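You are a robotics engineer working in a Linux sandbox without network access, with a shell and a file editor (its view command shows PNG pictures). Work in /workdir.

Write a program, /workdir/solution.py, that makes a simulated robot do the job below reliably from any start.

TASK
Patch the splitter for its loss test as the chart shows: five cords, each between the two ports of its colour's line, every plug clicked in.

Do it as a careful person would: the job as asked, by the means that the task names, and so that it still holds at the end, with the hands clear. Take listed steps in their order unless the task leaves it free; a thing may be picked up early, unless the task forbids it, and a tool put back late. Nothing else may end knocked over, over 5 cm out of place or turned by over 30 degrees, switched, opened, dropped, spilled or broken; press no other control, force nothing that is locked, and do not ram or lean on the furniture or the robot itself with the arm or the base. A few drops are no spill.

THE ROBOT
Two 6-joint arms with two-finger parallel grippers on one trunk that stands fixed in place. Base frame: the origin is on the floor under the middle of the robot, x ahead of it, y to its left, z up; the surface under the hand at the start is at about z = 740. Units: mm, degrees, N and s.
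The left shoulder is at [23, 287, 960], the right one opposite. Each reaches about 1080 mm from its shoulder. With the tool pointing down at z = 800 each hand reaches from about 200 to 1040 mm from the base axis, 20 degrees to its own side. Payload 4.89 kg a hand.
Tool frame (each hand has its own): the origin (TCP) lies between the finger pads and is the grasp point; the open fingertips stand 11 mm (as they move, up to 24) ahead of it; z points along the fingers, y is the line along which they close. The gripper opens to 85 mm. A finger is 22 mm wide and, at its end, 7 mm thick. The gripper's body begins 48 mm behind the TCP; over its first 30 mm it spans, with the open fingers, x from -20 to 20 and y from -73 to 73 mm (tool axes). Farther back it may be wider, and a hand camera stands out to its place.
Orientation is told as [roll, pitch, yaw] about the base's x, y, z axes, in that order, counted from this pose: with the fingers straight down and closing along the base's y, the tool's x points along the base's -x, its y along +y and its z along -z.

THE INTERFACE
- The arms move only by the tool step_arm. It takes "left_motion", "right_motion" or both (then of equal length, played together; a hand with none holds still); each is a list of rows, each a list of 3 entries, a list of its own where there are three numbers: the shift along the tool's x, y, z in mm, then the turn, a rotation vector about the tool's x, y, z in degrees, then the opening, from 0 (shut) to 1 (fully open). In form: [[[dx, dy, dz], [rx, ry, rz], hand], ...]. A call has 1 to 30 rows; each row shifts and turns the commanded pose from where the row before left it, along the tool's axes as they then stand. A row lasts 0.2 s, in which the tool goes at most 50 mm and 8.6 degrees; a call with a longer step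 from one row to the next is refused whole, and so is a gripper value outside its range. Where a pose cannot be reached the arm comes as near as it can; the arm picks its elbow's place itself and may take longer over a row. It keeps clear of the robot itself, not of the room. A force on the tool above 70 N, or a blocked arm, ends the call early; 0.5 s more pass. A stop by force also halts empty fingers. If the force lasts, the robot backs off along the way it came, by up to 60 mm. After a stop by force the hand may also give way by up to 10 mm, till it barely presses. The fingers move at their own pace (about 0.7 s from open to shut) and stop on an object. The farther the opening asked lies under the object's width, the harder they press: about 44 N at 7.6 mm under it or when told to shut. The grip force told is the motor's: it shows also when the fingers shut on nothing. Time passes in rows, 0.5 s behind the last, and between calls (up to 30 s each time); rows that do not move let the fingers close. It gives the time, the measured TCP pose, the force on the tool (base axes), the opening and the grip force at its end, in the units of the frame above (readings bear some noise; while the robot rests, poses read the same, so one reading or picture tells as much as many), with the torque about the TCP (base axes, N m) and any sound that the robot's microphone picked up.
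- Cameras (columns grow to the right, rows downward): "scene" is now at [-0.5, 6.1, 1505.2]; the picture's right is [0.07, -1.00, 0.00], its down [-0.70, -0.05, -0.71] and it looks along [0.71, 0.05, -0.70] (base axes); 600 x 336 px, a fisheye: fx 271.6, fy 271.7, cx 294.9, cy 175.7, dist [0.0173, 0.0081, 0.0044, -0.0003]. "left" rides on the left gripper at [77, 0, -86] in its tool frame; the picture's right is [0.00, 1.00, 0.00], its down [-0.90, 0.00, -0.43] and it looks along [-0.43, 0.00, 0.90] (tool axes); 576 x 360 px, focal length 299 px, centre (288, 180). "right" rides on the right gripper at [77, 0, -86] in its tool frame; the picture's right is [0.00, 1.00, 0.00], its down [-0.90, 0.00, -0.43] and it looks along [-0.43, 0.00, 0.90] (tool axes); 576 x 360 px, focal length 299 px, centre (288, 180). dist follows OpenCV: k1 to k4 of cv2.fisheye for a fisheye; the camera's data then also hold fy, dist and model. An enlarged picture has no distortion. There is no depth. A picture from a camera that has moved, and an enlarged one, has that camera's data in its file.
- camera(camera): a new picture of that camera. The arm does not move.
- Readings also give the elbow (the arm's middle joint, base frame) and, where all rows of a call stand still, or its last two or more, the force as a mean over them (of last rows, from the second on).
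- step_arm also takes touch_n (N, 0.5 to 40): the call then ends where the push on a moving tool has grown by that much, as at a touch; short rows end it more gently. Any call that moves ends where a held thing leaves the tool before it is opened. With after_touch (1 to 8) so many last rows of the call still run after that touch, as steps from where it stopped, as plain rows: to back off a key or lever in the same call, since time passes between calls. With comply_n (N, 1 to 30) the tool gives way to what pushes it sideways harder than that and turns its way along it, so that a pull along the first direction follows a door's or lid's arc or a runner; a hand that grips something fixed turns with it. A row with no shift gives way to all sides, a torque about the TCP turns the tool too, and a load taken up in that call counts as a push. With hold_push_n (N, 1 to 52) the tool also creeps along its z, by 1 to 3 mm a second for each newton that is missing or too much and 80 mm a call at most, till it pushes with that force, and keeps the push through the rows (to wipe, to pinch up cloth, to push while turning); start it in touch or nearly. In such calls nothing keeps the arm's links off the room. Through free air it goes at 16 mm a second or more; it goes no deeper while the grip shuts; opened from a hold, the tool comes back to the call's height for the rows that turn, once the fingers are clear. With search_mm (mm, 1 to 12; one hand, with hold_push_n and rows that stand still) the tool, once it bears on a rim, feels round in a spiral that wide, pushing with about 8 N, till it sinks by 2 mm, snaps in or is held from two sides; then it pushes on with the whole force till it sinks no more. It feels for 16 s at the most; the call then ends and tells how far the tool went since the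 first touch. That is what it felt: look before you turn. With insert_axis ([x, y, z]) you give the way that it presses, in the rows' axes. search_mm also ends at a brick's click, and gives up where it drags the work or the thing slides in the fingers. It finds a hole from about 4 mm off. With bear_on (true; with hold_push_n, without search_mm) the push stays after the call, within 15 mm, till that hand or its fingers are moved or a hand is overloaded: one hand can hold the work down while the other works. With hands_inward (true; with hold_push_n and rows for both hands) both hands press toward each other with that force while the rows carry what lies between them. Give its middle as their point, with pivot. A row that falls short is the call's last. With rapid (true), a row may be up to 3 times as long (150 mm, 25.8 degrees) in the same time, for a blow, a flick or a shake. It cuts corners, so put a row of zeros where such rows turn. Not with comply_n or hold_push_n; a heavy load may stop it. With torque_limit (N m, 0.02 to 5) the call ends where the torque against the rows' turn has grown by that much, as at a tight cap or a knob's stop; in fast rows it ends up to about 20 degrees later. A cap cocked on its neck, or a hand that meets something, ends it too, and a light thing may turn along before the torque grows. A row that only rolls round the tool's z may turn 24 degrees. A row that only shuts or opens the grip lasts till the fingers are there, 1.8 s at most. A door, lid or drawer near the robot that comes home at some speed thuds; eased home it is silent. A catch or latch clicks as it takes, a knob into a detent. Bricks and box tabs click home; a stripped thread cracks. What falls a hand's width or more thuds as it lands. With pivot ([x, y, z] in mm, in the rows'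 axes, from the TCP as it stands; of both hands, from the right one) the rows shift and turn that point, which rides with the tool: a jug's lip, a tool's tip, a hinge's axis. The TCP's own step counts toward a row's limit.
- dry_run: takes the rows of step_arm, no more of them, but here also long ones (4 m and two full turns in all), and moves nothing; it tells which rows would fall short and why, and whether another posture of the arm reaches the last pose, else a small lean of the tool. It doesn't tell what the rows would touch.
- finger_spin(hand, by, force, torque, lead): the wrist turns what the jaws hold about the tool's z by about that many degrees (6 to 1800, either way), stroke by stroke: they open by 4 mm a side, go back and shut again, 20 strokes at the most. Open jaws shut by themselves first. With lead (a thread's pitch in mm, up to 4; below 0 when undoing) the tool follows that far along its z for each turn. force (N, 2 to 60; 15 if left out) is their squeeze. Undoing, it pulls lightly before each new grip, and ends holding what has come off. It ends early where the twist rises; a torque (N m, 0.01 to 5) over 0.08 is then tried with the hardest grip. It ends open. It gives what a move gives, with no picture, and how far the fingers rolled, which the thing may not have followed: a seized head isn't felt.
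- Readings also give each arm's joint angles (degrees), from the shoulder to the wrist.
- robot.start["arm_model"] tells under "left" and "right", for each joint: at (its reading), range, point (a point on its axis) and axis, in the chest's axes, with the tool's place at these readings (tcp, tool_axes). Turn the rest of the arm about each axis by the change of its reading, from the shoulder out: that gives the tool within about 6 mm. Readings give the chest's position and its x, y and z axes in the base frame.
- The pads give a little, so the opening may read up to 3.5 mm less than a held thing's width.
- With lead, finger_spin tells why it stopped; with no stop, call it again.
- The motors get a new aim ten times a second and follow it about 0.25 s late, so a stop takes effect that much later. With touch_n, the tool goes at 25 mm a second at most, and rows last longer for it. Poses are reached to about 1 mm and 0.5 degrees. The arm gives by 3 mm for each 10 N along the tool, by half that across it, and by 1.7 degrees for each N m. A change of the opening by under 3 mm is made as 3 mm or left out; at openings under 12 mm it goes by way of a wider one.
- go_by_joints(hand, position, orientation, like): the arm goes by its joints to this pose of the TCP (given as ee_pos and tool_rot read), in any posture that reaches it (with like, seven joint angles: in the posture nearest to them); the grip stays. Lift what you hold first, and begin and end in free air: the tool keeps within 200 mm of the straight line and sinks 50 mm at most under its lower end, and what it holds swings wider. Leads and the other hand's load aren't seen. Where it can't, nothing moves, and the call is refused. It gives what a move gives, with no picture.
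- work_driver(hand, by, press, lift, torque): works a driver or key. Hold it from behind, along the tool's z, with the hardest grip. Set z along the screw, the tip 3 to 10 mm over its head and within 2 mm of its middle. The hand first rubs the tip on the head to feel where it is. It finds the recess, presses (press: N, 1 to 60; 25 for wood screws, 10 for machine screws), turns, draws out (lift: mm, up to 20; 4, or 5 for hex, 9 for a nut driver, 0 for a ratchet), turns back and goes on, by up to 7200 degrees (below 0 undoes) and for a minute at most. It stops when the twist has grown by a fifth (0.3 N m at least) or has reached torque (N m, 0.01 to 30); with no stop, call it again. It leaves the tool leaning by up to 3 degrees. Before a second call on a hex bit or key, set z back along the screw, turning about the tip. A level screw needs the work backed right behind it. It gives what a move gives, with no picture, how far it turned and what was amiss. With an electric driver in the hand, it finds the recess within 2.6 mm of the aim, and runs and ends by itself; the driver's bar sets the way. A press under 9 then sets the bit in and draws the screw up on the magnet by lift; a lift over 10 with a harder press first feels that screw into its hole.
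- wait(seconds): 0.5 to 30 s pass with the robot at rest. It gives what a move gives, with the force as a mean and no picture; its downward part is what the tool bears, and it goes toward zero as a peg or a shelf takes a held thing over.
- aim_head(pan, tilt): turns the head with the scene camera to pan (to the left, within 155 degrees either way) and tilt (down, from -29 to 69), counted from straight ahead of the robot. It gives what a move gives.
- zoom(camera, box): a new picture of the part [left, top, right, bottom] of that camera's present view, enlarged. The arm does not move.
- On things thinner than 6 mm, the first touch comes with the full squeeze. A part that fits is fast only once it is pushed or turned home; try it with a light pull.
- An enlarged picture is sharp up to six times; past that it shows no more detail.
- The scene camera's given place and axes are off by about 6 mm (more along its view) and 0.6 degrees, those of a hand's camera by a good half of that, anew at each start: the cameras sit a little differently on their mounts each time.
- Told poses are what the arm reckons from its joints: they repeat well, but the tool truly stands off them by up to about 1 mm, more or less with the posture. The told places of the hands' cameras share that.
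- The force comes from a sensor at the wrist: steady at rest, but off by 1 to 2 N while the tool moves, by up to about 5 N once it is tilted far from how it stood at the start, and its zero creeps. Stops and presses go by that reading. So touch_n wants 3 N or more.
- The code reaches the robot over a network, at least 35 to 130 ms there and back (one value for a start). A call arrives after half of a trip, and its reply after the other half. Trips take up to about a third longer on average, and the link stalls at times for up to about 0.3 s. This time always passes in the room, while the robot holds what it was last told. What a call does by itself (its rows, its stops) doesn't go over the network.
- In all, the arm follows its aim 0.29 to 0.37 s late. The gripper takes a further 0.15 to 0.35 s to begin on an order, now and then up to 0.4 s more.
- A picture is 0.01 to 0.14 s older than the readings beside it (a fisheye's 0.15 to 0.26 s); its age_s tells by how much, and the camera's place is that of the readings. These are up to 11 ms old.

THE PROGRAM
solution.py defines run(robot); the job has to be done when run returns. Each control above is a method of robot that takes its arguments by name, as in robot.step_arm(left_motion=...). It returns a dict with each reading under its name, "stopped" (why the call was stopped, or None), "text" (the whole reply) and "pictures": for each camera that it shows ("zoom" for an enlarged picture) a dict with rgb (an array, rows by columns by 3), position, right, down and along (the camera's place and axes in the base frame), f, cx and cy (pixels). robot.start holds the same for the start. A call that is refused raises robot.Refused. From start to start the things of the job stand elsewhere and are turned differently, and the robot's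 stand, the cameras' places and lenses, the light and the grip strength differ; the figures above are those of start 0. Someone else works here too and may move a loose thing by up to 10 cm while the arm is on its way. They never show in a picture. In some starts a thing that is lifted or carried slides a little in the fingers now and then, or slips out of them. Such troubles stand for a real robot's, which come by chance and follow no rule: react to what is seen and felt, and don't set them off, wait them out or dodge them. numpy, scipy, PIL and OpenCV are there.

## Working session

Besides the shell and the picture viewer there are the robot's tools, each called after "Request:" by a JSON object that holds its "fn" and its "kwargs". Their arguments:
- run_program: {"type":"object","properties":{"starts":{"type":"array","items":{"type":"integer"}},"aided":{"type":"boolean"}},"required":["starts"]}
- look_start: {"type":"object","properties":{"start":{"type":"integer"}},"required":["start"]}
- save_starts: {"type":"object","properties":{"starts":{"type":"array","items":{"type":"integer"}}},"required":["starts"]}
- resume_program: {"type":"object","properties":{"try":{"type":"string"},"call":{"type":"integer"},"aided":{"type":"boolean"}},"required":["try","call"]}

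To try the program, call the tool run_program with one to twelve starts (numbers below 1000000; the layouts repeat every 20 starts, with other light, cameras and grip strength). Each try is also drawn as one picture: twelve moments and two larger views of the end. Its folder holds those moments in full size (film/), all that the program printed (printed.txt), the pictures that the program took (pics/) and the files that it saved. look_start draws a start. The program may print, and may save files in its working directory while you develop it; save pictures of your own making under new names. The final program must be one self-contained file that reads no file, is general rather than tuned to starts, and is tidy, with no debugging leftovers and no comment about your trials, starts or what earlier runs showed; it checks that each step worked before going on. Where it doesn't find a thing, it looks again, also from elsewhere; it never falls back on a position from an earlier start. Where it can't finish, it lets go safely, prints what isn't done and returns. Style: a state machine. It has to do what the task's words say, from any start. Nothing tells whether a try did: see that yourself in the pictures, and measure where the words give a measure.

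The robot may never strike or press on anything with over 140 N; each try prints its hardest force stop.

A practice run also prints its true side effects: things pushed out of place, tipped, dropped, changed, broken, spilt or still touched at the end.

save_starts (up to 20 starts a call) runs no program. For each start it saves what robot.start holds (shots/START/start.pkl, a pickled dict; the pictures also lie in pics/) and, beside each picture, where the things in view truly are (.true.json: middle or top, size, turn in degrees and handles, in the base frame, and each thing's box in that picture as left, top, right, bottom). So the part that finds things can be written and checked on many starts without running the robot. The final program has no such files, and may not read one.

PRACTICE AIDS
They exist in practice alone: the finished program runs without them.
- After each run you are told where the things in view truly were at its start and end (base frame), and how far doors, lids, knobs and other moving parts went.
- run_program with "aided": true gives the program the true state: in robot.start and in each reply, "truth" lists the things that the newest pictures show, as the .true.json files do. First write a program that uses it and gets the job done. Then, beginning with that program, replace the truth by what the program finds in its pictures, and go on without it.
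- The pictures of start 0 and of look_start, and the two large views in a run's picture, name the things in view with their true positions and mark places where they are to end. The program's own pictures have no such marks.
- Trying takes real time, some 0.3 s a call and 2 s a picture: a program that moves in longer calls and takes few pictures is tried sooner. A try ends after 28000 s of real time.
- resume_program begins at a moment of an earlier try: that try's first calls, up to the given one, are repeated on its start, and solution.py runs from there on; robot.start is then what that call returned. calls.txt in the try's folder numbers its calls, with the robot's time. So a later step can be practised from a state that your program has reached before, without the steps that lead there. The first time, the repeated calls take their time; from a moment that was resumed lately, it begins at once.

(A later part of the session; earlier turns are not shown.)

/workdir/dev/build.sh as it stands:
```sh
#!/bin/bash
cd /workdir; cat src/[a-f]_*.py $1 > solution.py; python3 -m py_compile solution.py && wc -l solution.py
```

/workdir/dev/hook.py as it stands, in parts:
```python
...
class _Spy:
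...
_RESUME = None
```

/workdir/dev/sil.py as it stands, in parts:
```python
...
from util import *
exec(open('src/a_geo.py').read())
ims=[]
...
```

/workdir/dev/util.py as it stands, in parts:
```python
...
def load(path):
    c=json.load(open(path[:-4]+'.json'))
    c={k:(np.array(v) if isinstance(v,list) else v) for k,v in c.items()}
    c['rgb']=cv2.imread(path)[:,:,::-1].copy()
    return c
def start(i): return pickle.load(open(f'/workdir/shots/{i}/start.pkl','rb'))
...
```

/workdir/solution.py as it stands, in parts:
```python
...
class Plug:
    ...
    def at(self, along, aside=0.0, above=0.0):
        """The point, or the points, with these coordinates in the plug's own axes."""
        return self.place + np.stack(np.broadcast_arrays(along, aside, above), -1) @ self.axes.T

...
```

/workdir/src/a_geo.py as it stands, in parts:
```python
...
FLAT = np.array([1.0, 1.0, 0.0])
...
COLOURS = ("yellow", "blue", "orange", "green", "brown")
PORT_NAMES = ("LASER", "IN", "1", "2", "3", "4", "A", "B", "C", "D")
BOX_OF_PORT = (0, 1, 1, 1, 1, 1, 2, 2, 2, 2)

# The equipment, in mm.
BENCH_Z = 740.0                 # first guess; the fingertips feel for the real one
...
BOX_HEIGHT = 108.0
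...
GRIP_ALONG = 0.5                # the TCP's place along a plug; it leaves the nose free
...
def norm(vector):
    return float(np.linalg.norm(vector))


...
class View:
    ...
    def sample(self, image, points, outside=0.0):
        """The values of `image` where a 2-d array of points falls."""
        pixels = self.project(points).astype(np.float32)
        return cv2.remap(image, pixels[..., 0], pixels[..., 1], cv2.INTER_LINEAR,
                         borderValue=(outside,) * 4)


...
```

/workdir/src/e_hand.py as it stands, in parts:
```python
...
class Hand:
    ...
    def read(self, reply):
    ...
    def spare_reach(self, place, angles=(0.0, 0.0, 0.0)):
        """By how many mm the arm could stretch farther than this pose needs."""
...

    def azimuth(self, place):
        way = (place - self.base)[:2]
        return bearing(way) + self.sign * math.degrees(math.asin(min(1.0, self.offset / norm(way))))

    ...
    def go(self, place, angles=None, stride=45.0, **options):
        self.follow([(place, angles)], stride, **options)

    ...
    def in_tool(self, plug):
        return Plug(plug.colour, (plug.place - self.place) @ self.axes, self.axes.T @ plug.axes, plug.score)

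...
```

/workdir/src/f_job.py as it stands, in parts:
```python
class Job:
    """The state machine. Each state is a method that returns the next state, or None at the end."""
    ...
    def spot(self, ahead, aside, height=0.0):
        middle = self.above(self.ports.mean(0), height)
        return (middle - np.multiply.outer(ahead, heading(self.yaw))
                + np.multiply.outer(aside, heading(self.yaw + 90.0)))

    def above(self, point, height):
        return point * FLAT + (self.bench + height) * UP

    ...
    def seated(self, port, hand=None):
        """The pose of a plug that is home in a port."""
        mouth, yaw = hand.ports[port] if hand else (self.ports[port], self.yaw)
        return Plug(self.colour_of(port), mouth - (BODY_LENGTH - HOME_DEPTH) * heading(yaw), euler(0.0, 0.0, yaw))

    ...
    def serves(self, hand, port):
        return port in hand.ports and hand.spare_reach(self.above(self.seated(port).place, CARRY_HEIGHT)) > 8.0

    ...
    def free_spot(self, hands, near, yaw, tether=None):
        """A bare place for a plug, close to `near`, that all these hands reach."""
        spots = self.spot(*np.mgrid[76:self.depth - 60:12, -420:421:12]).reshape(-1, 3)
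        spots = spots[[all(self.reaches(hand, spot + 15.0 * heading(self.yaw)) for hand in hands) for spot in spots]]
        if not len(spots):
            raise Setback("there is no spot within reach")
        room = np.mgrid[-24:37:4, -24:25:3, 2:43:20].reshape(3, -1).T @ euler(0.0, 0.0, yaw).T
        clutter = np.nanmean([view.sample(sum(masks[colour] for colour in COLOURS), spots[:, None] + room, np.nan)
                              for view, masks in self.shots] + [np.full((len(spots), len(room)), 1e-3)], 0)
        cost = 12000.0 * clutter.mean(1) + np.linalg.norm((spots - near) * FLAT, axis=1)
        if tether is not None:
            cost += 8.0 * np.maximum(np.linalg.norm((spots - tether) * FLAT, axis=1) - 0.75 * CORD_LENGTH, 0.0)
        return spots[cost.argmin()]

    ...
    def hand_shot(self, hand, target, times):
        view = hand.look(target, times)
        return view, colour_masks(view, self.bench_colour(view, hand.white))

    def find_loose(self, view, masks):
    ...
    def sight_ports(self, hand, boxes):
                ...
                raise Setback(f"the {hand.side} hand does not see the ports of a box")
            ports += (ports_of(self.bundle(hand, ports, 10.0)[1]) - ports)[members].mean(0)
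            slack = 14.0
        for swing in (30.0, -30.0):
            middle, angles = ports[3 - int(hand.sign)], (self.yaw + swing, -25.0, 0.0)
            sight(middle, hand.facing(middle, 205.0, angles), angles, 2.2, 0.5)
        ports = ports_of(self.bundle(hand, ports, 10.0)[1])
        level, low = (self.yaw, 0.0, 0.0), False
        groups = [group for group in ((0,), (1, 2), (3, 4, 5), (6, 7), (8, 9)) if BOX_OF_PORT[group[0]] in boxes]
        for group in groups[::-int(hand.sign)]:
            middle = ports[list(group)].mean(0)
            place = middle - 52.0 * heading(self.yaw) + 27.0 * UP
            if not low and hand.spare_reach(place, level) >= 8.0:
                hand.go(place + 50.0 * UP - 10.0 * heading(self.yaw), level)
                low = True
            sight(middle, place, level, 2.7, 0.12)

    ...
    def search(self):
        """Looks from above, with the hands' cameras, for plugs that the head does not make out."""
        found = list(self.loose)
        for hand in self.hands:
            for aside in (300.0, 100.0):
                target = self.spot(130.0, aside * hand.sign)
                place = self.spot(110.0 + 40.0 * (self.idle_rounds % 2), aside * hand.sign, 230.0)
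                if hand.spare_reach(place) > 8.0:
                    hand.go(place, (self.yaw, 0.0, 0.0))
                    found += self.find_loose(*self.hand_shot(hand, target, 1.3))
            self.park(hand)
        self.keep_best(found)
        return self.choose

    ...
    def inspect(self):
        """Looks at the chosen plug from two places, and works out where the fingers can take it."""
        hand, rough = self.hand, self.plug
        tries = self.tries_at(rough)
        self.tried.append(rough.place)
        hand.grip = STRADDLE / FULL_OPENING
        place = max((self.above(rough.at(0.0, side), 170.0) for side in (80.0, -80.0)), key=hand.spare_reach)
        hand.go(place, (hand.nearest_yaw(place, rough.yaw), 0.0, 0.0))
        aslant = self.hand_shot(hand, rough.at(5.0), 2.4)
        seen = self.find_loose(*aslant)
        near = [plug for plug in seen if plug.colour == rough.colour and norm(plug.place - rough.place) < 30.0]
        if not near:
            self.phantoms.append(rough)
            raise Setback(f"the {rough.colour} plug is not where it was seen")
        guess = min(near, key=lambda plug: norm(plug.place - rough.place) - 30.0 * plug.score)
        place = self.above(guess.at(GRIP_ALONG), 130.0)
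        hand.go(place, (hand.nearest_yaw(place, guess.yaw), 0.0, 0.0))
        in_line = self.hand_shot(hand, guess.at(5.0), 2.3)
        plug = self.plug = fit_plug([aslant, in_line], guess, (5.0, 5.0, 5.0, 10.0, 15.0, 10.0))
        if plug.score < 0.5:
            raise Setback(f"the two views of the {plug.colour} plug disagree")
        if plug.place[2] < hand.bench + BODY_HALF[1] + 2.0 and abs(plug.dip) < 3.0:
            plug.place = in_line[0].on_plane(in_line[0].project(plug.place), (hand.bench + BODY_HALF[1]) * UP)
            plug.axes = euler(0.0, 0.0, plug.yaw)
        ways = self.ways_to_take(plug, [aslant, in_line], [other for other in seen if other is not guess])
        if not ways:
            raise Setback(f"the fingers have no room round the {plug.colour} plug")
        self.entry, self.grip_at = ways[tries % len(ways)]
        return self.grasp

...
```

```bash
        ways = ([(at, GRIP_ALONG) for at in swept if is_bare(at)][:1] + [(at, at) for at in boot if is_bare(at)][:1]
                + [(at, at) for at in swept[:1]] + [(at, at) for at in boot[:1]])
        return list(dict.fromkeys(ways))

    def grasp(self):
        """Comes down round the plug, shuts the fingers and checks what they hold."""
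        hand, plug = self.hand, self.plug
        place = self.above(plug.at(self.entry), TIP_AHEAD + 13.0)
        lean = -4.0 if self.ahead(place) < 56.0 else 0.0        # lifts the gripper's front over the boxes
        angles = np.array([hand.nearest_yaw(place, plug.yaw), lean, 0.0])
        place += TIP_AHEAD * math.sin(math.radians(lean)) * heading(plug.yaw)
        hand.go(self.above(place, CARRY_HEIGHT), angles, 25.0)
        hand.go(place, angles, 10.0, touch_n=TUG)
        hand.settle(place, angles)
        felt = hand.feel_down(hand.bench)
        if felt > max(hand.bench + 4.5, plug.place[2]):
            raise Setback(f"the fingers came down on something beside the {plug.colour} plug")
        hand.shift((0.9 + max(hand.force[2], 0.0) / ARM_STIFFNESS) * UP, 2.0)
        if self.entry != self.grip_at:
            hand.shift((self.grip_at - self.entry) * heading(plug.yaw), 4.0, touch_n=TUG)
        hand.set_opening(0.0)
        if hand.opening > 10.2 and hand.tips < hand.bench + 3.0:        # a cord beside the plug is caught
            hand.set_opening(STRADDLE)
            hand.shift((hand.bench + 3.5 - hand.tips) * UP, 2.0)
            hand.set_opening(0.0)
        if not hand.holding:
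            raise Setback(f"the fingers shut on nothing at the {plug.colour} plug")
        if abs(felt - hand.bench) < 1.2:
            plug.place[2] += felt - hand.bench
        self.held = hand.in_tool(Plug(plug.colour, plug.place, euler(0.0, plug.dip, hand.angles[0])))
        self.held.place[1] = 0.0
        self.held_bias = None
        if self.grip_at == GRIP_ALONG and 8.4 < hand.opening < 10.2 and self.see_held() and self.can_insert():
            return self.carry if self.serves(hand, self.port) else self.move_aside
        return self.move_aside

    def see_held(self):
        """Measures how the plug sits in the fingers. The first picture is the later ones' reference."""
        hand = self.hand
        guess = hand.in_room(self.held)
        view = hand.look(guess.at(8.0), 3.0)
        face = find_top_face(view, guess)
        if face is None:
            return False
        if self.held_bias is None:
            plug, self.held_bias = fit_held(view, guess, face, (3.0, 1.0, 0.3, 3.0), (0.1, 0.4, 0.3, 0.05))
        else:
            plug, _ = fit_held(view, guess, face, (2.0, 0.5, 2.0, 10.0), (0.05, 0.12, 0.05, 0.05), self.held_bias)
        self.held = hand.in_tool(plug)
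        return True

    def levelling_pitch(self):
        """The tool's pitch that makes the held plug level."""
        return -math.degrees(math.asin(self.held.axes[2, 0]))

    def can_insert(self):
        """Whether the plug is held well enough, with its nose free, to be pushed home."""
        grip_along = self.held.place[0]
        return -5.0 < grip_along < 3.0 and self.held.place[2] < 26.0 and -24.0 < self.levelling_pitch() < 10.0

    def carry_to(self, goal, yaw, height):
        """Lifts the plug and takes it over `goal`; a cord that goes taut stops it."""
        hand = self.hand
        start, goal = self.above(hand.place, height), self.above(goal, height)
        angles = (hand.nearest_yaw(goal, yaw), 0.0, 0.0)
        poses = [(start, None)]
        if norm(goal - start) > 200.0 and self.partner(self.port) not in self.done:
            lane = max(self.ahead(start), 130.0)        # keeps the towed plug off the boxes
            asides = np.interp([0.2, 0.9], [0.0, 1.0], [self.aside(start), self.aside(goal)])
            poses += [(self.spot(lane, aside, height), angles) for aside in asides]
        hand.follow(poses + [(goal, angles)], 15.0, touch_n=TUG)

    def carry(self):
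        mouth, yaw = self.hand.ports[self.port]
        self.carry_to(mouth - STAND_OFF * heading(yaw), yaw, CARRY_HEIGHT)
        return self.insert

    def insert(self):
        """Offers the plug to its port; where it meets the rim, it tries close by."""
        hand = self.hand
        mouth, yaw = hand.ports[self.port]
        way = heading(yaw)
        for attempt, (left, up) in enumerate(AIM_OFFSETS):
            if attempt % 3 == 0:
                hand.go(self.above(mouth - STAND_OFF * way, CARRY_HEIGHT), None, 10.0)
                if not (hand.holding and self.see_held() and self.can_insert()):
                    raise Setback(f"the {self.held.colour} plug has moved in the fingers")
            angles = np.array([yaw, np.clip(self.levelling_pitch(), -18.0, 3.0), 0.0])
            place = (mouth + left * heading(yaw + 90.0) + up * UP - 5.0 * way
                     - tool_axes(*angles) @ self.held.at(BODY_LENGTH))
            if attempt % 3 == 0:
                hand.follow([(self.above(place - 10.0 * way, CARRY_HEIGHT), angles), (place - 6.0 * way, angles)],
                            10.0, touch_n=TUG)
            hand.go(place, angles, 3.0)
            hand.settle(place, angles)
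            if self.press_home():
                return self.release
        raise Setback(f"the {self.held.colour} plug does not go into port {PORT_NAMES[self.port]}")

    def press_home(self):
        """Pushes the held plug along its port. Ends at ease: home, or drawn back clear of the port."""
        hand = self.hand
        mouth, yaw = hand.ports[self.port]
        way, ease = heading(yaw), hand.force

        def depth():
            return float((hand.in_room(self.held).at(BODY_LENGTH) - mouth) @ way)

        def push():
            return float((ease - hand.force) @ way)

        hand.shift((HOME_DEPTH + 1.0 - depth()) * way, 1.5, touch_n=TOUCH)
        clicked = "snap" in hand.reply["text"]
        trail = [(depth(), push())]
        for _ in range(18):
            stopped = hand.shift(2.0 * way, 1.0)
            clicked = clicked or "snap" in hand.reply["text"]
            trail.append((depth(), push()))
            slack = [deep for deep, force in trail if force < push() - 10.0]
            halted = bool(slack) and depth() - slack[-1] < 0.6
            enough = PROBE_PUSH if depth() < 2.0 or clicked else HARDEST_PUSH - 12.0
            if stopped or push() > HARDEST_PUSH - 7.0 or depth() > HOME_DEPTH + 2.5 or (halted and push() > enough):
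                break
        home = clicked and depth() > HOME_DEPTH - 3.0
        self.trail = trail
        if home:
            hand.shift((hand.force - ease) / ARM_STIFFNESS * [1.0, 1.0, 0.5], 2.0)
        else:
            hand.shift(-(max(push(), 0.0) / ARM_STIFFNESS + max(depth(), 0.0) + 8.0) * way, 3.0)
        return home

    def release(self):
        hand = self.hand
        self.done.add(self.port)
        self.tried, self.phantoms, self.idle_rounds = [], [], 0
        print(f"The {self.held.colour} plug is in {PORT_NAMES[self.port]}.")
        hand.set_opening(STRADDLE)
        hand.shift(20.0 * UP - 5.0 * heading(self.yaw), 10.0)
        return self.look

    def move_aside(self):
        """Takes the held plug to a bare spot from which its port's hand can take it."""
        hand, mate = self.hand, self.partner(self.port)
        servers = [other for other in self.hands if self.serves(other, self.port)]
        tether = self.seated(mate).at(-BOOT_LENGTH) if mate in self.done else None
        spot = self.free_spot([hand] if hand in servers else self.hands, hand.place, self.yaw, tether)
        far = norm((spot - hand.place) * FLAT) > 90.0
        height = CARRY_HEIGHT if far else max(hand.place[2] - self.bench, TIP_AHEAD + 8.0)
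        yaw = self.yaw + (0.0 if far else np.clip(wrap(hand.angles[0] - self.yaw), -60.0, 60.0))
        self.carry_to(spot + self.held.place[0] * heading(yaw), yaw, height)
        return self.lay_down

    def lay_down(self):
        """Lowers what the fingers hold onto the bench, clear of the ports, and lets go."""
        hand = self.hand
        if hand.tips > self.bench + 20.0:
            hand.shift(min(self.ahead(hand.place) - STAND_OFF, 0.0) * heading(self.yaw), 10.0, touch_n=TUG)
        hand.shift(min(self.bench + 12.0 - hand.tips, 0.0) * UP, 10.0, touch_n=TUG)
        hand.feel_down(hand.bench)
        hand.shift(1.0 * UP, 2.0)
        hand.set_opening(STRADDLE)
        return self.look

    # ---- states: checking, backing off and ending

    def verify(self):
        """Looks at every plugged port; a plug that is gone or stands out is done again."""
        groups = ((0,), (1, 2), (3, 4, 5), (6, 7), (8, 9))
        backed_out = {}
        for hand in self.hands:
            for group in [group for group in groups if all(self.serves(hand, port) for port in group)]:
                groups = tuple(other for other in groups if other != group)
                middle = np.mean([self.seated(port, hand).place for port in group], 0)
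                hand.go(self.above(middle, BOX_HEIGHT + 45.0), (self.yaw, 0.0, 0.0))
                view, masks = self.hand_shot(hand, middle, 2.6)
                for port in group:
                    out = standing_out(view, masks, self.seated(port, hand))
                    if out is None:
                        self.done.discard(port)
                    elif out > 2.5 and port not in self.pressed_again:
                        backed_out[port] = (hand, out)
            self.park(hand)
        if backed_out:
            self.port, (self.hand, out) = backed_out.popitem()
            self.plug = self.seated(self.port, self.hand)
            self.plug.place = self.plug.at(-out)
            return self.press_again
        return self.finish if len(self.done) == len(PORT_NAMES) else self.look

    def press_again(self):
        """Takes hold of a plug that stands out of its port and pushes it home."""
        hand, plug = self.hand, self.plug
        self.pressed_again.add(self.port)
        angles, place = np.array([plug.yaw, 0.0, 0.0]), plug.at(GRIP_ALONG - 2.0, 0.0, TIP_AHEAD - 3.0)
        hand.grip = STRADDLE / FULL_OPENING
        hand.follow([(self.above(place, BOX_HEIGHT + 45.0), angles), (self.above(place, CARRY_HEIGHT), angles)])
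        hand.settle(self.above(place, CARRY_HEIGHT), angles)
        hand.go(place, angles, 3.0, touch_n=TOUCH)
        hand.set_opening(0.0)
        self.held = hand.in_tool(plug)
        self.done.discard(self.port)
        return self.release if self.press_home() else self.insert

    def recover(self):
        """Puts down what is held, frees the fingers and starts over with a new look."""
        self.idle_rounds += 1
        if self.idle_rounds > PATIENCE:
            return self.finish
        if any(hand.bench is None for hand in self.hands):
            return self.survey
        if self.hand is None:
            return self.look
        if self.hand.holding:
            snagged = self.hand.reply["stopped"] is not None
            return self.lay_down if snagged else self.move_aside
        self.hand.set_opening(STRADDLE)
        return self.look

    def finish(self):
        """Lets go of everything and takes both hands clear."""
        if self.hand is not None and self.hand.holding:
            self.lay_down()
        for hand in self.hands:
            self.park(hand)
            hand.set_opening(FULL_OPENING)
        return None


def run(robot):
    Job(robot).run()
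EOF
python3 - <<'EOF'
d=open('/workdir/src/d_plugs.py').read()
d=d.replace('''def cords_across(''','''def standing_out(view, masks, home):
    """By how many mm the plug in a port stands out from `home`; None if no such plug is there."""
    along, rise, _ = top_edges(view, home)
    rear = max(zip(rise[along < 3.0], along[along < 3.0]), default=(0.0, 0.0))[1]
    boot = home.at(rear + np.arange(-20.0, -2.0)[:, None], np.array([-1.0, 0.0, 1.0]), 1.5)
    own = sum(masks[colour] for colour in shades_of(home.colour))
    return -rear if view.sample(own, boot).mean() > 0.35 else None


def cords_across(''')
d=d.replace('''def boot_radius(''','''def shades_of(colour):
    """The masks in which a colour shows: orange in the shade passes for brown, and the other way round."""
    return ("orange", "brown") if colour in ("orange", "brown") else (colour,)


def boot_radius(''')
d=d.replace('''        own = seen[guess.colour]
        if guess.colour in ("orange", "brown"):
            own = seen["orange"] + seen["brown"]
''','''        own = sum(seen[colour] for colour in shades_of(guess.colour))
''')
open('/workdir/src/d_plugs.py','w').write(d)
EOF
cat > dev/hook.py <<'EOF'


import pickle as _pk, time as _time
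_last = {}
def _r(v, n=1): return np.round(np.array(v, float), n).tolist()
def _truth(colour, near):
    tr = [t for t in _last.get('truth', []) if t['name'] == colour + ' cord plug']
    if not tr: return None
    return min(tr, key=lambda t: norm(np.array(t['centre']) - near))
def _ts(t): return '' if t is None else f"T {t['centre']} y{wrap(t['yaw'] + 90):.0f} t{t['tilt']} {t['foot_top_z']}"
class _Spy:
    def __init__(s, r): s._r = r; s.start = r.start; s.Refused = r.Refused; s.n = _BASE
    def __getattr__(s, k):
        def call(**kw):
            o = getattr(s._r, k)(**kw); s.n += 1; _last['n'] = s.n
            if 'pictures' in o and o['pictures']: _last['truth'] = o.get('truth', [])
            if 'clock' in o: _last['t'] = o['clock']
            for l in o.get('text', '').split('\n'):
                if l.startswith('heard') and 'snap' not in l: print('   !', s.n, l)
            st = o.get('stopped')
            if st and not ('touch_n' in kw and kw['touch_n'] == TOUCH and 'push' in st + 'push' and 'left the' not in st): print('   !', s.n, st[:150])
            return o
        return call
def _wrap(name, before=None, after=None):
    orig = getattr(Job, name)
    def f(self, *a):
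        if before: before(self, *a)
        out = None
        try:
            out = orig(self, *a); return out
        finally:
            if after: after(self, out, *a)
    f.__name__ = name
    setattr(Job, name, f)
def _save(self):
    print('--- call', _last.get('n'), 't', _last.get('t'))
    d = {k: v for k, v in self.__dict__.items() if k in ('ports', 'yaw', 'chart', 'done', 'head_mount', 'depth', 'bench')}
    d['hands'] = [{k: getattr(h, k) for k in ('mount', 'white', 'ports', 'bench', 'posture', 'camera_place', 'camera_axes')} for h in self.hands]
    _pk.dump(d, open(f"state_{_last['n']:04d}.pkl", 'wb'))
_wrap('look', _save)
_wrap('solve_ports', None, lambda s, o, h, *a: print('ports', h.side, _r(h.mount, 2), [_r(h.ports[p][0]) for p in (0, 1, 6) if p in h.ports], [len(x[2]) for x in h.sightings], 'z', _r(a[0][0, 2] - PORT_HEIGHT)))
_wrap('search', lambda s: print('SEARCH', [(p.colour, _r(p.place[:2], 0), round(p.yaw), round(float(p.score), 2)) for p in s.loose]))
_wrap('choose', None, lambda s, o: o and print('>>>', s.plug.colour, PORT_NAMES[s.port], s.hand.side, 'at a', round(s.ahead(s.plug.place)), 'r', round(275 - s.aside(s.plug.place)), 'minscore', round(float(min(p.score for p in s.loose)), 2)))
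_wrap('inspect', None, lambda s, o: print('  fit', _r(s.plug.at(2.0)), 'y', round(s.plug.yaw), 'dip', round(s.plug.dip), 's', round(float(s.plug.score), 2), _ts(_truth(s.plug.colour, s.plug.place)), 'way', s.entry, s.grip_at))
_wrap('grasp', None, lambda s, o: print('  grasp', _last['n'], 'tips', _r(s.hand.tips - s.hand.bench), 'op', s.hand.opening, o and o.__name__))
def _seen(s, o):
    t = _truth(s.held.colour, s.hand.place)
    print('  held', _last['n'], o, _r(s.held.place), 'p', round(s.levelling_pitch(), 1), '' if t is None else f"T {_r((np.array(t['centre']) - s.hand.place) @ s.hand.axes + [2, 0, 0])} t{t['tilt']}")
_wrap('see_held', None, _seen)
_wrap('press_home', None, lambda s, o: print('  press', _last['n'], o, ' '.join(f'{d:.1f}/{f:.0f}' for d, f in s.trail), 'end', _r(s.hand.in_room(s.held).at(BODY_LENGTH) - s.hand.ports[s.port][0]), _r(s.hand.force)))
_wrap('lay_down', None, lambda s, o: print('  laid', _last['n'], _r(s.hand.place, 0)))
_so = standing_out
def standing_out(v, m, home):
    out = _so(v, m, home); print('  out', home.colour, None if out is None else round(out, 1), end=';'); return out
_BASE = 0
def run(robot):
    job = Job(_Spy(robot))
    if _RESUME:
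        d = _pk.load(open(_RESUME, 'rb'))
        for h, hd in zip(job.hands, d.pop('hands')): h.__dict__.update(hd); h.grip = STRADDLE / FULL_OPENING
        job.__dict__.update(d)
        job.head = View(robot.camera(camera='scene')['pictures']['scene'])
        job.survey = job.look
    job.run()
_RESUME = None
EOF
dev/build.sh dev/hook.py; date
```

```text
1543 solution.py
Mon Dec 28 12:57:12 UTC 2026
```

```bash
cd /workdir && python3 - <<'EOF'
def sub(path, pairs):
    s=open(path).read()
    for a,b in pairs:
        assert s.count(a)==1,(s.count(a),a)
        s=s.replace(a,b)
    open(path,'w').write(s)
sub('src/e_hand.py',[('''    def azimuth(''','''    def within_reach(self, place):
        """`place`, drawn in toward the arm's base if need be."""
        inward = (self.base - place) * FLAT
        return place + inward / norm(inward) * max(10.0 - self.spare_reach(place), 0.0)

    def azimuth(''')])
sub('src/f_job.py',[
('''        clutter = np.nanmean([view.sample(sum(masks[colour] for colour in COLOURS), spots[:, None] + room, np.nan)
                              for view, masks in self.shots] + [np.full((len(spots), len(room)), 1e-3)], 0)
        cost = 12000.0 * clutter.mean(1) + np.linalg.norm((spots - near) * FLAT, axis=1)
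''','''        clutter = np.fmax(*(view.sample(sum(masks[colour] for colour in COLOURS), spots[:, None] + room, np.nan)
                            for view, masks in self.shots))
        cost = 6000.0 * np.nan_to_num(clutter, nan=0.2).mean(1) + np.linalg.norm((spots - near) * FLAT, axis=1)
'''),
('''                place = self.spot(110.0 + 40.0 * (self.idle_rounds % 2), aside * hand.sign, 230.0)
                if hand.spare_reach(place) > 8.0:
                    hand.go(place, (self.yaw, 0.0, 0.0))
                    found += self.find_loose(*self.hand_shot(hand, target, 1.3))
''','''                place = self.spot(110.0 + 40.0 * (self.idle_rounds % 2), aside * hand.sign, 230.0)
                hand.go(hand.within_reach(place), (self.yaw, 0.0, 0.0))
                found += self.find_loose(*self.hand_shot(hand, target, 1.3))
'''),
('''        place = max((self.above(rough.at(0.0, side), 170.0) for side in (80.0, -80.0)), key=hand.spare_reach)
''','''        place = hand.within_reach(max((self.above(rough.at(0.0, side), 170.0) for side in (80.0, -80.0)),
                                      key=hand.spare_reach))
'''),
('''        place = self.above(guess.at(GRIP_ALONG), 130.0)
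''','''        place = hand.within_reach(self.above(guess.at(GRIP_ALONG), BOX_HEIGHT + 30.0))
'''),
('''        groups = ((0,), (1, 2), (3, 4, 5), (6, 7), (8, 9))
        backed_out = {}
        for hand in self.hands:
            for group in [group for group in groups if all(self.serves(hand, port) for port in group)]:
                groups = tuple(other for other in groups if other != group)
                middle = np.mean([self.seated(port, hand).place for port in group], 0)
                hand.go(self.above(middle, BOX_HEIGHT + 45.0), (self.yaw, 0.0, 0.0))
''','''        backed_out = {}
        for hand, groups in zip(self.hands, (PORT_GROUPS[:2], PORT_GROUPS[2:])):
            for group in groups:
                middle = np.mean([self.seated(port, hand).place for port in group], 0)
                hand.go(hand.within_reach(self.above(middle, BOX_HEIGHT + 45.0)), (self.yaw, 0.0, 0.0))
'''),
('''        groups = [group for group in ((0,), (1, 2), (3, 4, 5), (6, 7), (8, 9)) if BOX_OF_PORT[group[0]] in boxes]
''','''        groups = [group for group in PORT_GROUPS if BOX_OF_PORT[group[0]] in boxes]
'''),
('''        self.held = hand.in_tool(plug)
        self.done.discard(self.port)
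''','''        self.held, self.held_bias = hand.in_tool(plug), None
        self.done.discard(self.port)
'''),
])
sub('src/a_geo.py',[('''BOX_OF_PORT = (0, 1, 1, 1, 1, 1, 2, 2, 2, 2)
''','''BOX_OF_PORT = (0, 1, 1, 1, 1, 1, 2, 2, 2, 2)
PORT_GROUPS = ((0,), (1, 2), (3, 4, 5), (6, 7), (8, 9))     # each fits into one close picture
''')])
sub('dev/hook.py',[('''    job = Job(_Spy(robot))
''','''    spy = _Spy(robot)
    if _RESUME:
        s0 = _pk.load(open(_RESUME.rsplit('/', 1)[0] + '/start.pkl', 'rb'))
        spy.start = {**s0, **{k: v for k, v in robot.start.items() if k != 'pictures' and 'joint' not in k}}
    else: s0 = dict(robot.start)
    _pk.dump(s0, open('start.pkl', 'wb'))
    job = Job(spy)
''')])
EOF
cat > dev/sub.py <<'EOF'
def sub(path, pairs):
    s=open(path).read()
    for a,b in pairs:
        assert s.count(a)==1,(s.count(a),a)
        s=s.replace(a,b)
    open(path,'w').write(s)
EOF
dev/build.sh dev/hook.py; python3 -m pyflakes solution.py 2>/dev/null | head
```

```text
1553 solution.py
```

Request:
{"fn": "run_program", "kwargs": {"starts": [40,41,44], "aided": true}}

```text
start 40: the program ran to its end; ended at 755 s after 483 calls; force stops 0; side effects: none; picture: runs/014_start40/film.png
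truly, at the start (base frame, mm): yellow test cord middle [622.0, 73.0, 742.0]; yellow cord plug middle [741.0, 79.0, 744.0], turned -100.0 degrees; yellow cord plug middle [732.0, 28.0, 744.0], turned -100.0 degrees; blue test cord middle [598.0, -170.0, 742.0]; blue cord plug middle [701.0, -111.0, 744.0], turned -73.0 degrees; blue cord plug middle [716.0, -161.0, 744.0], turned -73.0 degrees; orange test cord middle [672.0, 181.0, 742.0]; orange cord plug middle [787.0, 170.0, 744.0], turned -108.0 degrees; orange cord plug middle [771.0, 120.0, 744.0], turned -108.0 degrees; green test cord middle [687.0, -203.0, 742.0]; green cord plug middle [793.0, -150.0, 744.0], turned -81.0 degrees; green cord plug middle [802.0, -201.0, 744.0], turned -81.0 degrees; brown test cord middle [681.0, -108.0, 742.0]; brown cord plug middle [780.0, -47.0, 744.0], turned -69.0 degrees; brown cord plug middle [797.0, -96.0, 744.0], turned -70.0 degrees
truly, at the end (base frame, mm): yellow test cord middle [722.0, 88.0, 764.0]; yellow cord plug middle [832.0, 150.0, 788.0], turned -90.0 degrees; yellow cord plug middle [832.0, 22.0, 788.0], turned -90.0 degrees; blue test cord middle [733.0, -131.0, 758.0]; blue cord plug middle [832.0, -26.0, 788.0], turned -90.0 degrees; blue cord plug middle [831.0, -232.0, 788.0], turned -90.0 degrees; orange test cord middle [734.0, -161.0, 765.0]; orange cord plug middle [832.0, -58.0, 788.0], turned -90.0 degrees; orange cord plug middle [832.0, -264.0, 788.0], turned -90.0 degrees; green test cord middle [739.0, -207.0, 766.0]; green cord plug middle [832.0, -90.0, 788.0], turned -90.0 degrees; green cord plug middle [832.0, -296.0, 788.0], turned -90.0 degrees; brown test cord middle [734.0, -228.0, 764.0]; brown cord plug middle [832.0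, -122.0, 788.0], turned -90.0 degrees; brown cord plug middle [832.0, -328.0, 788.0], turned -90.0 degrees; folded blue t-shirt middle [606.0, 659.0, 788.0], turned -90.0 degrees
7 9.2/21 9.8/24 10.9/25 12.3/23 end [12.2, 0.3, -0.7] [-9.3, 2.4, 2.2]
The orange plug is in B.
--- call 316 t 498.4
SEARCH [('orange', [732.0, 83.0], 85, 0.99), ('yellow', [736.0, 27.0], -10, 0.67)]
>>> orange 2 left at a 119 r 68 minscore 0.47
  fit [725.1, 83.9, 749.4] y 84 dip -1 s 0.95 T [726.0, 82.0, 750.0] y84 t90 [745.0, 755.0] way 15.5 0.5
  held 340 True [12.0, 1.3, 16.1] p 0.4 T [13.5, 0.4, 15.0] t87
  grasp 340 tips 1.0 op 9.1 move_aside
  laid 346 [771.0, -5.0, 765.0]
--- call 346 t 550.0
>>> orange 2 right at a 71 r 162 minscore 0.9
  fit [773.0, -12.4, 743.7] y 39 dip 0 s 0.92 T [771.0, -13.0, 745.0] y39 t87 [740.0, 750.0] way 0.5 0.5
  held 362 True [0.0, -0.4, 21.8] p -0.2 T [1.8, 0.1, 21.5] t89
  grasp 362 tips 1.1 op 9.1 carry
  held 365 True [-0.3, -0.3, 22.1] p 0.0 T [2.6, 0.4, 21.6] t89
  press 379 True -0.0/-0 1.5/2 2.4/5 3.9/8 4.9/12 7.8/8 9.2/11 9.3/17 10.0/23 10.9/24 12.3/26 end [12.3, 0.3, -1.2] [-2.9, 2.6, -1.6]
The orange plug is in 2.
--- call 381 t 600.9
>>> yellow LASER left at a 104 r 85 minscore 0.94
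  fit [740.4, 65.8, 743.3] y -10 dip 0 s 0.95 T [740.0, 65.0, 744.0] y-10 t90 [740.0, 748.0] way 0.5 0.5
  held 397 True [0.2, 0.3, 21.3] p 0.4 T [1.0, -0.2, 20.8] t90
  grasp 397 tips 0.8 op 9.7 carry
  held 400 True [0.0, 0.6, 21.4] p 0.3 T [0.8, -0.4, 20.6] t90
  press 415 True -0.1/-2 0.3/2 1.4/6 2.5/10 3.4/13 4.5/17 6.8/15 8.6/16 8.9/22 10.3/22 12.1/24 end [12.1, 0.1, -0.9] [-2.3, -0.1, -0.4]
The yellow plug is in LASER.
--- call 417 t 653.1
>>> yellow IN left at a 108 r 124 minscore 1.0
  fit [735.3, 27.6, 743.3] y -31 dip 0 s 0.92 T [735.0, 27.0, 744.0] y-31 t90 [740.0, 748.0] way 0.5 0.5
  held 430 True [-7.5, -0.6, 21.5] p -15.5 T [0.5, -0.1, 21.0] t90
  grasp 430 tips 1.0 op 9.1 move_aside
  laid 435 [739.0, 70.0, 766.0]
--- call 435 t 679.5
>>> yellow IN left at a 102 r 81 minscore 1.0
  fit [741.6, 69.6, 743.3] y -32 dip 0 s 0.95 T [741.0, 69.0, 744.0] y-31 t90 [740.0, 748.0] way 0.5 0.5
  held 451 True [1.0, 0.2, 21.9] p 2.4 T [1.5, -0.4, 21.1] t90
  grasp 451 tips 1.1 op 9.1 carry
  held 454 True [0.5, 0.4, 21.7] p -0.4 T [1.2, -0.8, 20.8] t90
  press 467 True 1.7/-1 1.8/6 2.9/8 3.8/12 4.5/16 6.4/15 8.8/15 9.2/21 10.6/24 11.9/23 end [11.9, -0.2, -0.5] [-3.6, -2.5, 0.3]
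The yellow plug is in IN.
--- call 469 t 732.1
  out yellow 0.4;  out yellow 0.2;  out blue -0.4;  out orange -0.6;  out green -0.6;  out brown -0.6;  out blue 0.1;  out orange 0.3;  out green -0.6;  out brown 0.1;Done: all five cords are patched.

start 41: the program ran to its end; ended at 715 s after 485 calls; force stops 0; side effects: none; picture: runs/014_start41/film.png
truly, at the start (base frame, mm): yellow test cord middle [427.0, 184.0, 742.0]; yellow cord plug middle [538.0, 227.0, 744.0], turned -82.0 degrees; yellow cord plug middle [546.0, 176.0, 744.0], turned -82.0 degrees; blue test cord middle [423.0, -41.0, 742.0]; blue cord plug middle [540.0, -10.0, 744.0], turned -90.0 degrees; blue cord plug middle [538.0, -62.0, 744.0], turned -89.0 degrees; orange test cord middle [470.0, 377.0, 742.0]; orange cord plug middle [586.0, 373.0, 744.0], turned -105.0 degrees; orange cord plug middle [573.0, 323.0, 744.0], turned -105.0 degrees; green test cord middle [465.0, -69.0, 743.0]; green cord plug middle [575.0, -104.0, 744.0], turned -120.0 degrees; green cord plug middle [550.0, -149.0, 744.0], turned -120.0 degrees; brown test cord middle [471.0, 84.0, 742.0]; brown cord plug middle [585.0, 106.0, 744.0], turned -92.0 degrees; brown cord plug middle [584.0, 54.0, 744.0], turned -92.0 degrees; patching chart middle [897.0, 20.0, 873.0], turned -91.0 degrees
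truly, at the end (base frame, mm): yellow test cord middle [521.0, 237.0, 764.0]; yellow cord plug middle [631.0, 300.0, 788.0], turned -90.0 degrees; yellow cord plug middle [632.0, 172.0, 788.0], turned -90.0 degrees; blue test cord middle [534.0, 13.0, 759.0]; orange test cord middle [535.0, -3.0, 765.0]; orange cord plug middle [632.0, 92.0, 788.0], turned -90.0 degrees; orange cord plug middle [632.0, -114.0, 788.0], turned -90.0 degrees; green test cord middle [536.0, -97.0, 754.0]; green cord plug middle [574.0, -167.0, 744.0], turned -179.0 degrees; green cord plug middle [632.0, -146.0, 788.0], turned -90.0 degrees; brown test cord middle [570.0, -23.0, 772.0]; brown cord plug middle [631.0, 28.0, 787.0], turned -92.0 degrees; brown cord plug middle [631.0, -177.0, 788.0], turned -93.0 degrees; teal sample bobbin middle [480.0, -475.0, 758.0], turned 180.0 degrees; brown sample bobbin middle [565.0, -475.0, 758.0], turned 180.0 degrees; white sample bobbin middle [480.0, -555.0, 758.0], turned 180.0 degrees
 -4.8 T [2.7, 0.9, 19.9] t84
  press 377 True 3.1/1 3.0/3 3.4/8 4.6/12 5.0/15 8.1/13 10.0/14 10.0/20 10.1/25 end [10.2, -0.1, -0.7] [-4.2, -2.3, -1.7]
The orange plug is in 2.
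--- call 379 t 571.0
>>> yellow IN left at a 92 r 126 minscore 0.95
  fit [552.2, 173.5, 743.8] y -28 dip 0 s 0.94 T [551.0, 174.0, 744.0] y-28 t90 [740.0, 748.0] way 0.5 0.5
  held 392 True [-4.8, 0.6, 21.7] p -9.4 T [0.9, 0.2, 21.4] t90
  grasp 392 tips 0.9 op 9.1 carry
  held 395 True [-4.1, 0.9, 26.2] p 5.3 T [1.6, 0.7, 21.1] t90
Setback: the yellow plug has moved in the fingers
  laid 401 [567.0, 216.0, 767.0]
--- call 401 t 603.4
>>> yellow IN left at a 73 r 83 minscore 0.96
  fit [570.9, 216.2, 743.8] y -4 dip 0 s 0.95 T [570.0, 216.0, 744.0] y-4 t90 [740.0, 748.0] way 0.5 0.5
  held 414 True [0.2, 1.1, 21.7] p 0.7 T [1.6, -0.1, 21.4] t90
  grasp 414 tips 0.9 op 9.1 carry
  held 417 True [0.4, 0.7, 21.6] p 0.9 T [2.3, 0.7, 21.2] t90
  press 432 True 1.6/1 1.8/6 2.1/9 3.3/11 4.2/16 6.8/14 8.9/14 9.2/21 9.2/27 end [9.2, -0.0, -0.1] [-2.7, 0.0, 1.0]
The yellow plug is in IN.
--- call 434 t 647.9
>>> green 3 right at a 74 r 470 minscore 0.96
  fit [574.3, -169.7, 743.6] y -89 dip 0 s 0.91 T [574.0, -167.0, 744.0] y-89 t90 [740.0, 748.0] way 0.5 0.5
Setback: the fingers have no room round the green plug
--- call 442 t 657.6
>>> green 3 right at a 74 r 469 minscore 0.95
  fit [573.9, -169.8, 743.6] y -89 dip 0 s 0.91 T [574.0, -167.0, 744.0] y-89 t90 [740.0, 748.0] way 0.5 0.5
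Setback: the fingers have no room round the green plug
--- call 450 t 667.7
>>> green 3 right at a 74 r 470 minscore 0.96
  fit [574.2, -169.7, 743.6] y -89 dip 0 s 0.9 T [574.0, -167.0, 744.0] y-89 t90 [740.0, 748.0] way 0.5 0.5
Setback: the fingers have no room round the green plug
--- call 458 t 677.8
>>> green 3 right at a 73 r 471 minscore 0.93
  fit [574.4, -169.8, 743.6] y -90 dip 0 s 0.9 T [574.0, -167.0, 744.0] y-89 t90 [740.0, 748.0] way 0.5 0.5
Setback: the fingers have no room round the green plug
--- call 466 t 688.0
>>> green 3 right at a 74 r 469 minscore 0.96
  fit [573.8, -169.8, 743.6] y -89 dip 0 s 0.92 T [574.0, -167.0, 744.0] y-89 t90 [740.0, 748.0] way 0.5 0.5
Setback: the fingers have no room round the green plug
--- call 474 t 698.2
>>> green 3 right at a 74 r 470 minscore 0.96
  fit [574.1, -169.5, 743.6] y -89 dip 0 s 0.9 T [574.0, -167.0, 744.0] y-89 t90 [740.0, 748.0] way 0.5 0.5
Setback: the fingers have no room round the green plug
--- call 482 t 708.2
Not done: green plug into 3

start 44: the program ran to its end; ended at 750 s after 492 calls; force stops 0; side effects: none; picture: runs/014_start44/film.png
truly, at the start (base frame, mm): yellow test cord middle [562.0, 84.0, 742.0]; yellow cord plug middle [679.0, 106.0, 744.0], turned -92.0 degrees; yellow cord plug middle [678.0, 54.0, 744.0], turned -92.0 degrees; blue test cord middle [603.0, -86.0, 743.0]; blue cord plug middle [718.0, -102.0, 744.0], turned -111.0 degrees; blue cord plug middle [703.0, -153.0, 744.0], turned -111.0 degrees; orange test cord middle [520.0, 180.0, 742.0]; orange cord plug middle [621.0, 236.0, 744.0], turned -74.0 degrees; orange cord plug middle [636.0, 186.0, 744.0], turned -74.0 degrees; green test cord middle [486.0, -221.0, 742.0];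 green cord plug middle [587.0, -164.0, 744.0], turned -73.0 degrees; green cord plug middle [602.0, -214.0, 744.0], turned -73.0 degrees; brown test cord middle [539.0, -14.0, 743.0]; brown cord plug middle [654.0, 9.0, 744.0], turned -92.0 degrees; brown cord plug middle [651.0, -41.0, 744.0], turned -93.0 degrees; patching chart middle [994.0, -118.0, 873.0], turned -87.0 degrees
truly, at the end (base frame, mm): yellow test cord middle [623.0, 134.0, 762.0]; yellow cord plug middle [732.0, 200.0, 788.0], turned -90.0 degrees; yellow cord plug middle [732.0, 72.0, 788.0], turned -90.0 degrees; blue test cord middle [643.0, -98.0, 762.0]; blue cord plug middle [732.0, -182.0, 788.0], turned 90.0 degrees; blue cord plug middle [731.0, 25.0, 788.0], turned 87.0 degrees; orange test cord middle [635.0, -105.0, 767.0]; orange cord plug middle [732.0, -8.0, 788.0], turned -90.0 degrees; orange cord plug middle [732.0, -214.0, 788.0], turned -90.0 degrees; green test cord middle [640.0, -135.0, 760.0]; green cord plug middle [732.0, -40.0, 788.0], turned -90.0 degrees; green cord plug middle [732.0, -246.0, 788.0], turned -90.0 degrees; brown test cord middle [637.0, -162.0, 763.0]; brown cord plug middle [732.0, -72.0, 788.0], turned -90.0 degrees; brown cord plug middle [732.0, -278.0, 788.0], turned -90.0 degrees; teal sample bobbin middle [580.0, -575.0, 758.0], turned 180.0 degrees
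ge B right at a 118 r 57 minscore 0.99
  fit [624.9, 144.0, 743.2] y 10 dip 0 s 0.95 T [623.0, 143.0, 744.0] y10 t90 [740.0, 748.0] way 0.5 0.5
  held 355 True [-0.6, 1.6, 21.7] p 0.5 T [2.2, 0.5, 20.9] t90
  grasp 355 tips 1.0 op 9.2 carry
  held 359 True [-0.2, 1.4, 21.4] p 0.3 T [1.9, 0.5, 20.9] t90
  press 376 True -0.2/1 1.0/4 2.0/6 2.7/10 4.1/14 4.8/18 7.9/14 9.3/16 9.4/23 10.4/26 11.7/27 end [11.7, -0.2, -0.4] [-6.8, 1.7, -1.2]
The orange plug is in B.
--- call 378 t 586.8
>>> yellow IN left at a 32 r 166 minscore 0.89
  fit [712.1, 33.7, 742.6] y -3 dip 0 s 0.96 T [711.0, 35.0, 744.0] y-3 t90 [740.0, 748.0] way -21.0 -21.0
   ! 387 stopped in row 4 (left hand): the force on the tool changed by as much as was asked; the commanded pose now lies on the row's line, as far along as th
  grasp 387 tips 39.7 op 15.1 None
Setback: the left hand did not get to [689.  35. 777.]: stopped in row 4 (left hand): the force on the tool changed by as much as was asked; the commanded pose now lies on the row's line, as far along as the tool got
--- call 388 t 599.7
>>> yellow IN left at a 31 r 167 minscore 0.84
  fit [712.3, 33.2, 742.6] y -3 dip 0 s 0.95 T [711.0, 35.0, 744.0] y-3 t90 [740.0, 748.0] way -21.0 -21.0
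  grasp 403 tips 0.9 op 6.7 move_aside
  laid 408 [650.0, 70.0, 765.0]
--- call 408 t 629.3
>>> orange 2 left at a 138 r 95 minscore 0.93
  fit [605.8, 104.4, 742.6] y 81 dip 0 s 0.94 T [606.0, 104.0, 744.0] y81 t89 [740.0, 749.0] way 0.5 0.5
  held 423 True [-0.3, -0.4, 21.9] p -0.4 T [1.2, -0.6, 20.6] t89
  grasp 423 tips 1.2 op 9.2 carry
  held 426 True [-1.8, -1.1, 21.6] p -0.1 T [0.8, -0.1, 20.2] t89
  press 441 True 3.1/0 3.1/6 4.0/9 4.7/12 5.6/15 8.6/11 9.7/13 9.8/21 10.0/24 end [10.0, 0.2, -0.1] [-2.4, -3.0, -2.2]
The orange plug is in 2.
--- call 443 t 680.6
>>> yellow IN left at a 68 r 132 minscore 0.98
  fit [674.3, 67.1, 742.6] y -12 dip 0 s 0.95 T [673.0, 69.0, 744.0] y-12 t90 [740.0, 748.0] way 0.5 0.5
  held 456 True [-0.5, -0.9, 22.0] p 0.7 T [2.0, -0.2, 20.4] t90
  grasp 456 tips 1.0 op 9.5 carry
  held 459 True [-0.7, -1.3, 22.0] p 1.3 T [1.7, -0.4, 20.8] t90
  press 476 True 0.2/0 1.5/3 2.8/6 3.1/9 4.1/12 5.0/17 5.7/20 9.7/14 9.9/18 10.4/23 11.2/26 end [11.3, -0.3, -0.8] [-2.1, -2.6, -0.9]
The yellow plug is in IN.
--- call 478 t 725.8
  out yellow 0.3;  out yellow -0.1;  out blue 0.0;  out orange -0.4;  out green -0.0;  out brown -0.4;  out blue -0.7;  out orange -0.1;  out green -0.4;  out brown 0.0;Done: all five cords are patched.
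```

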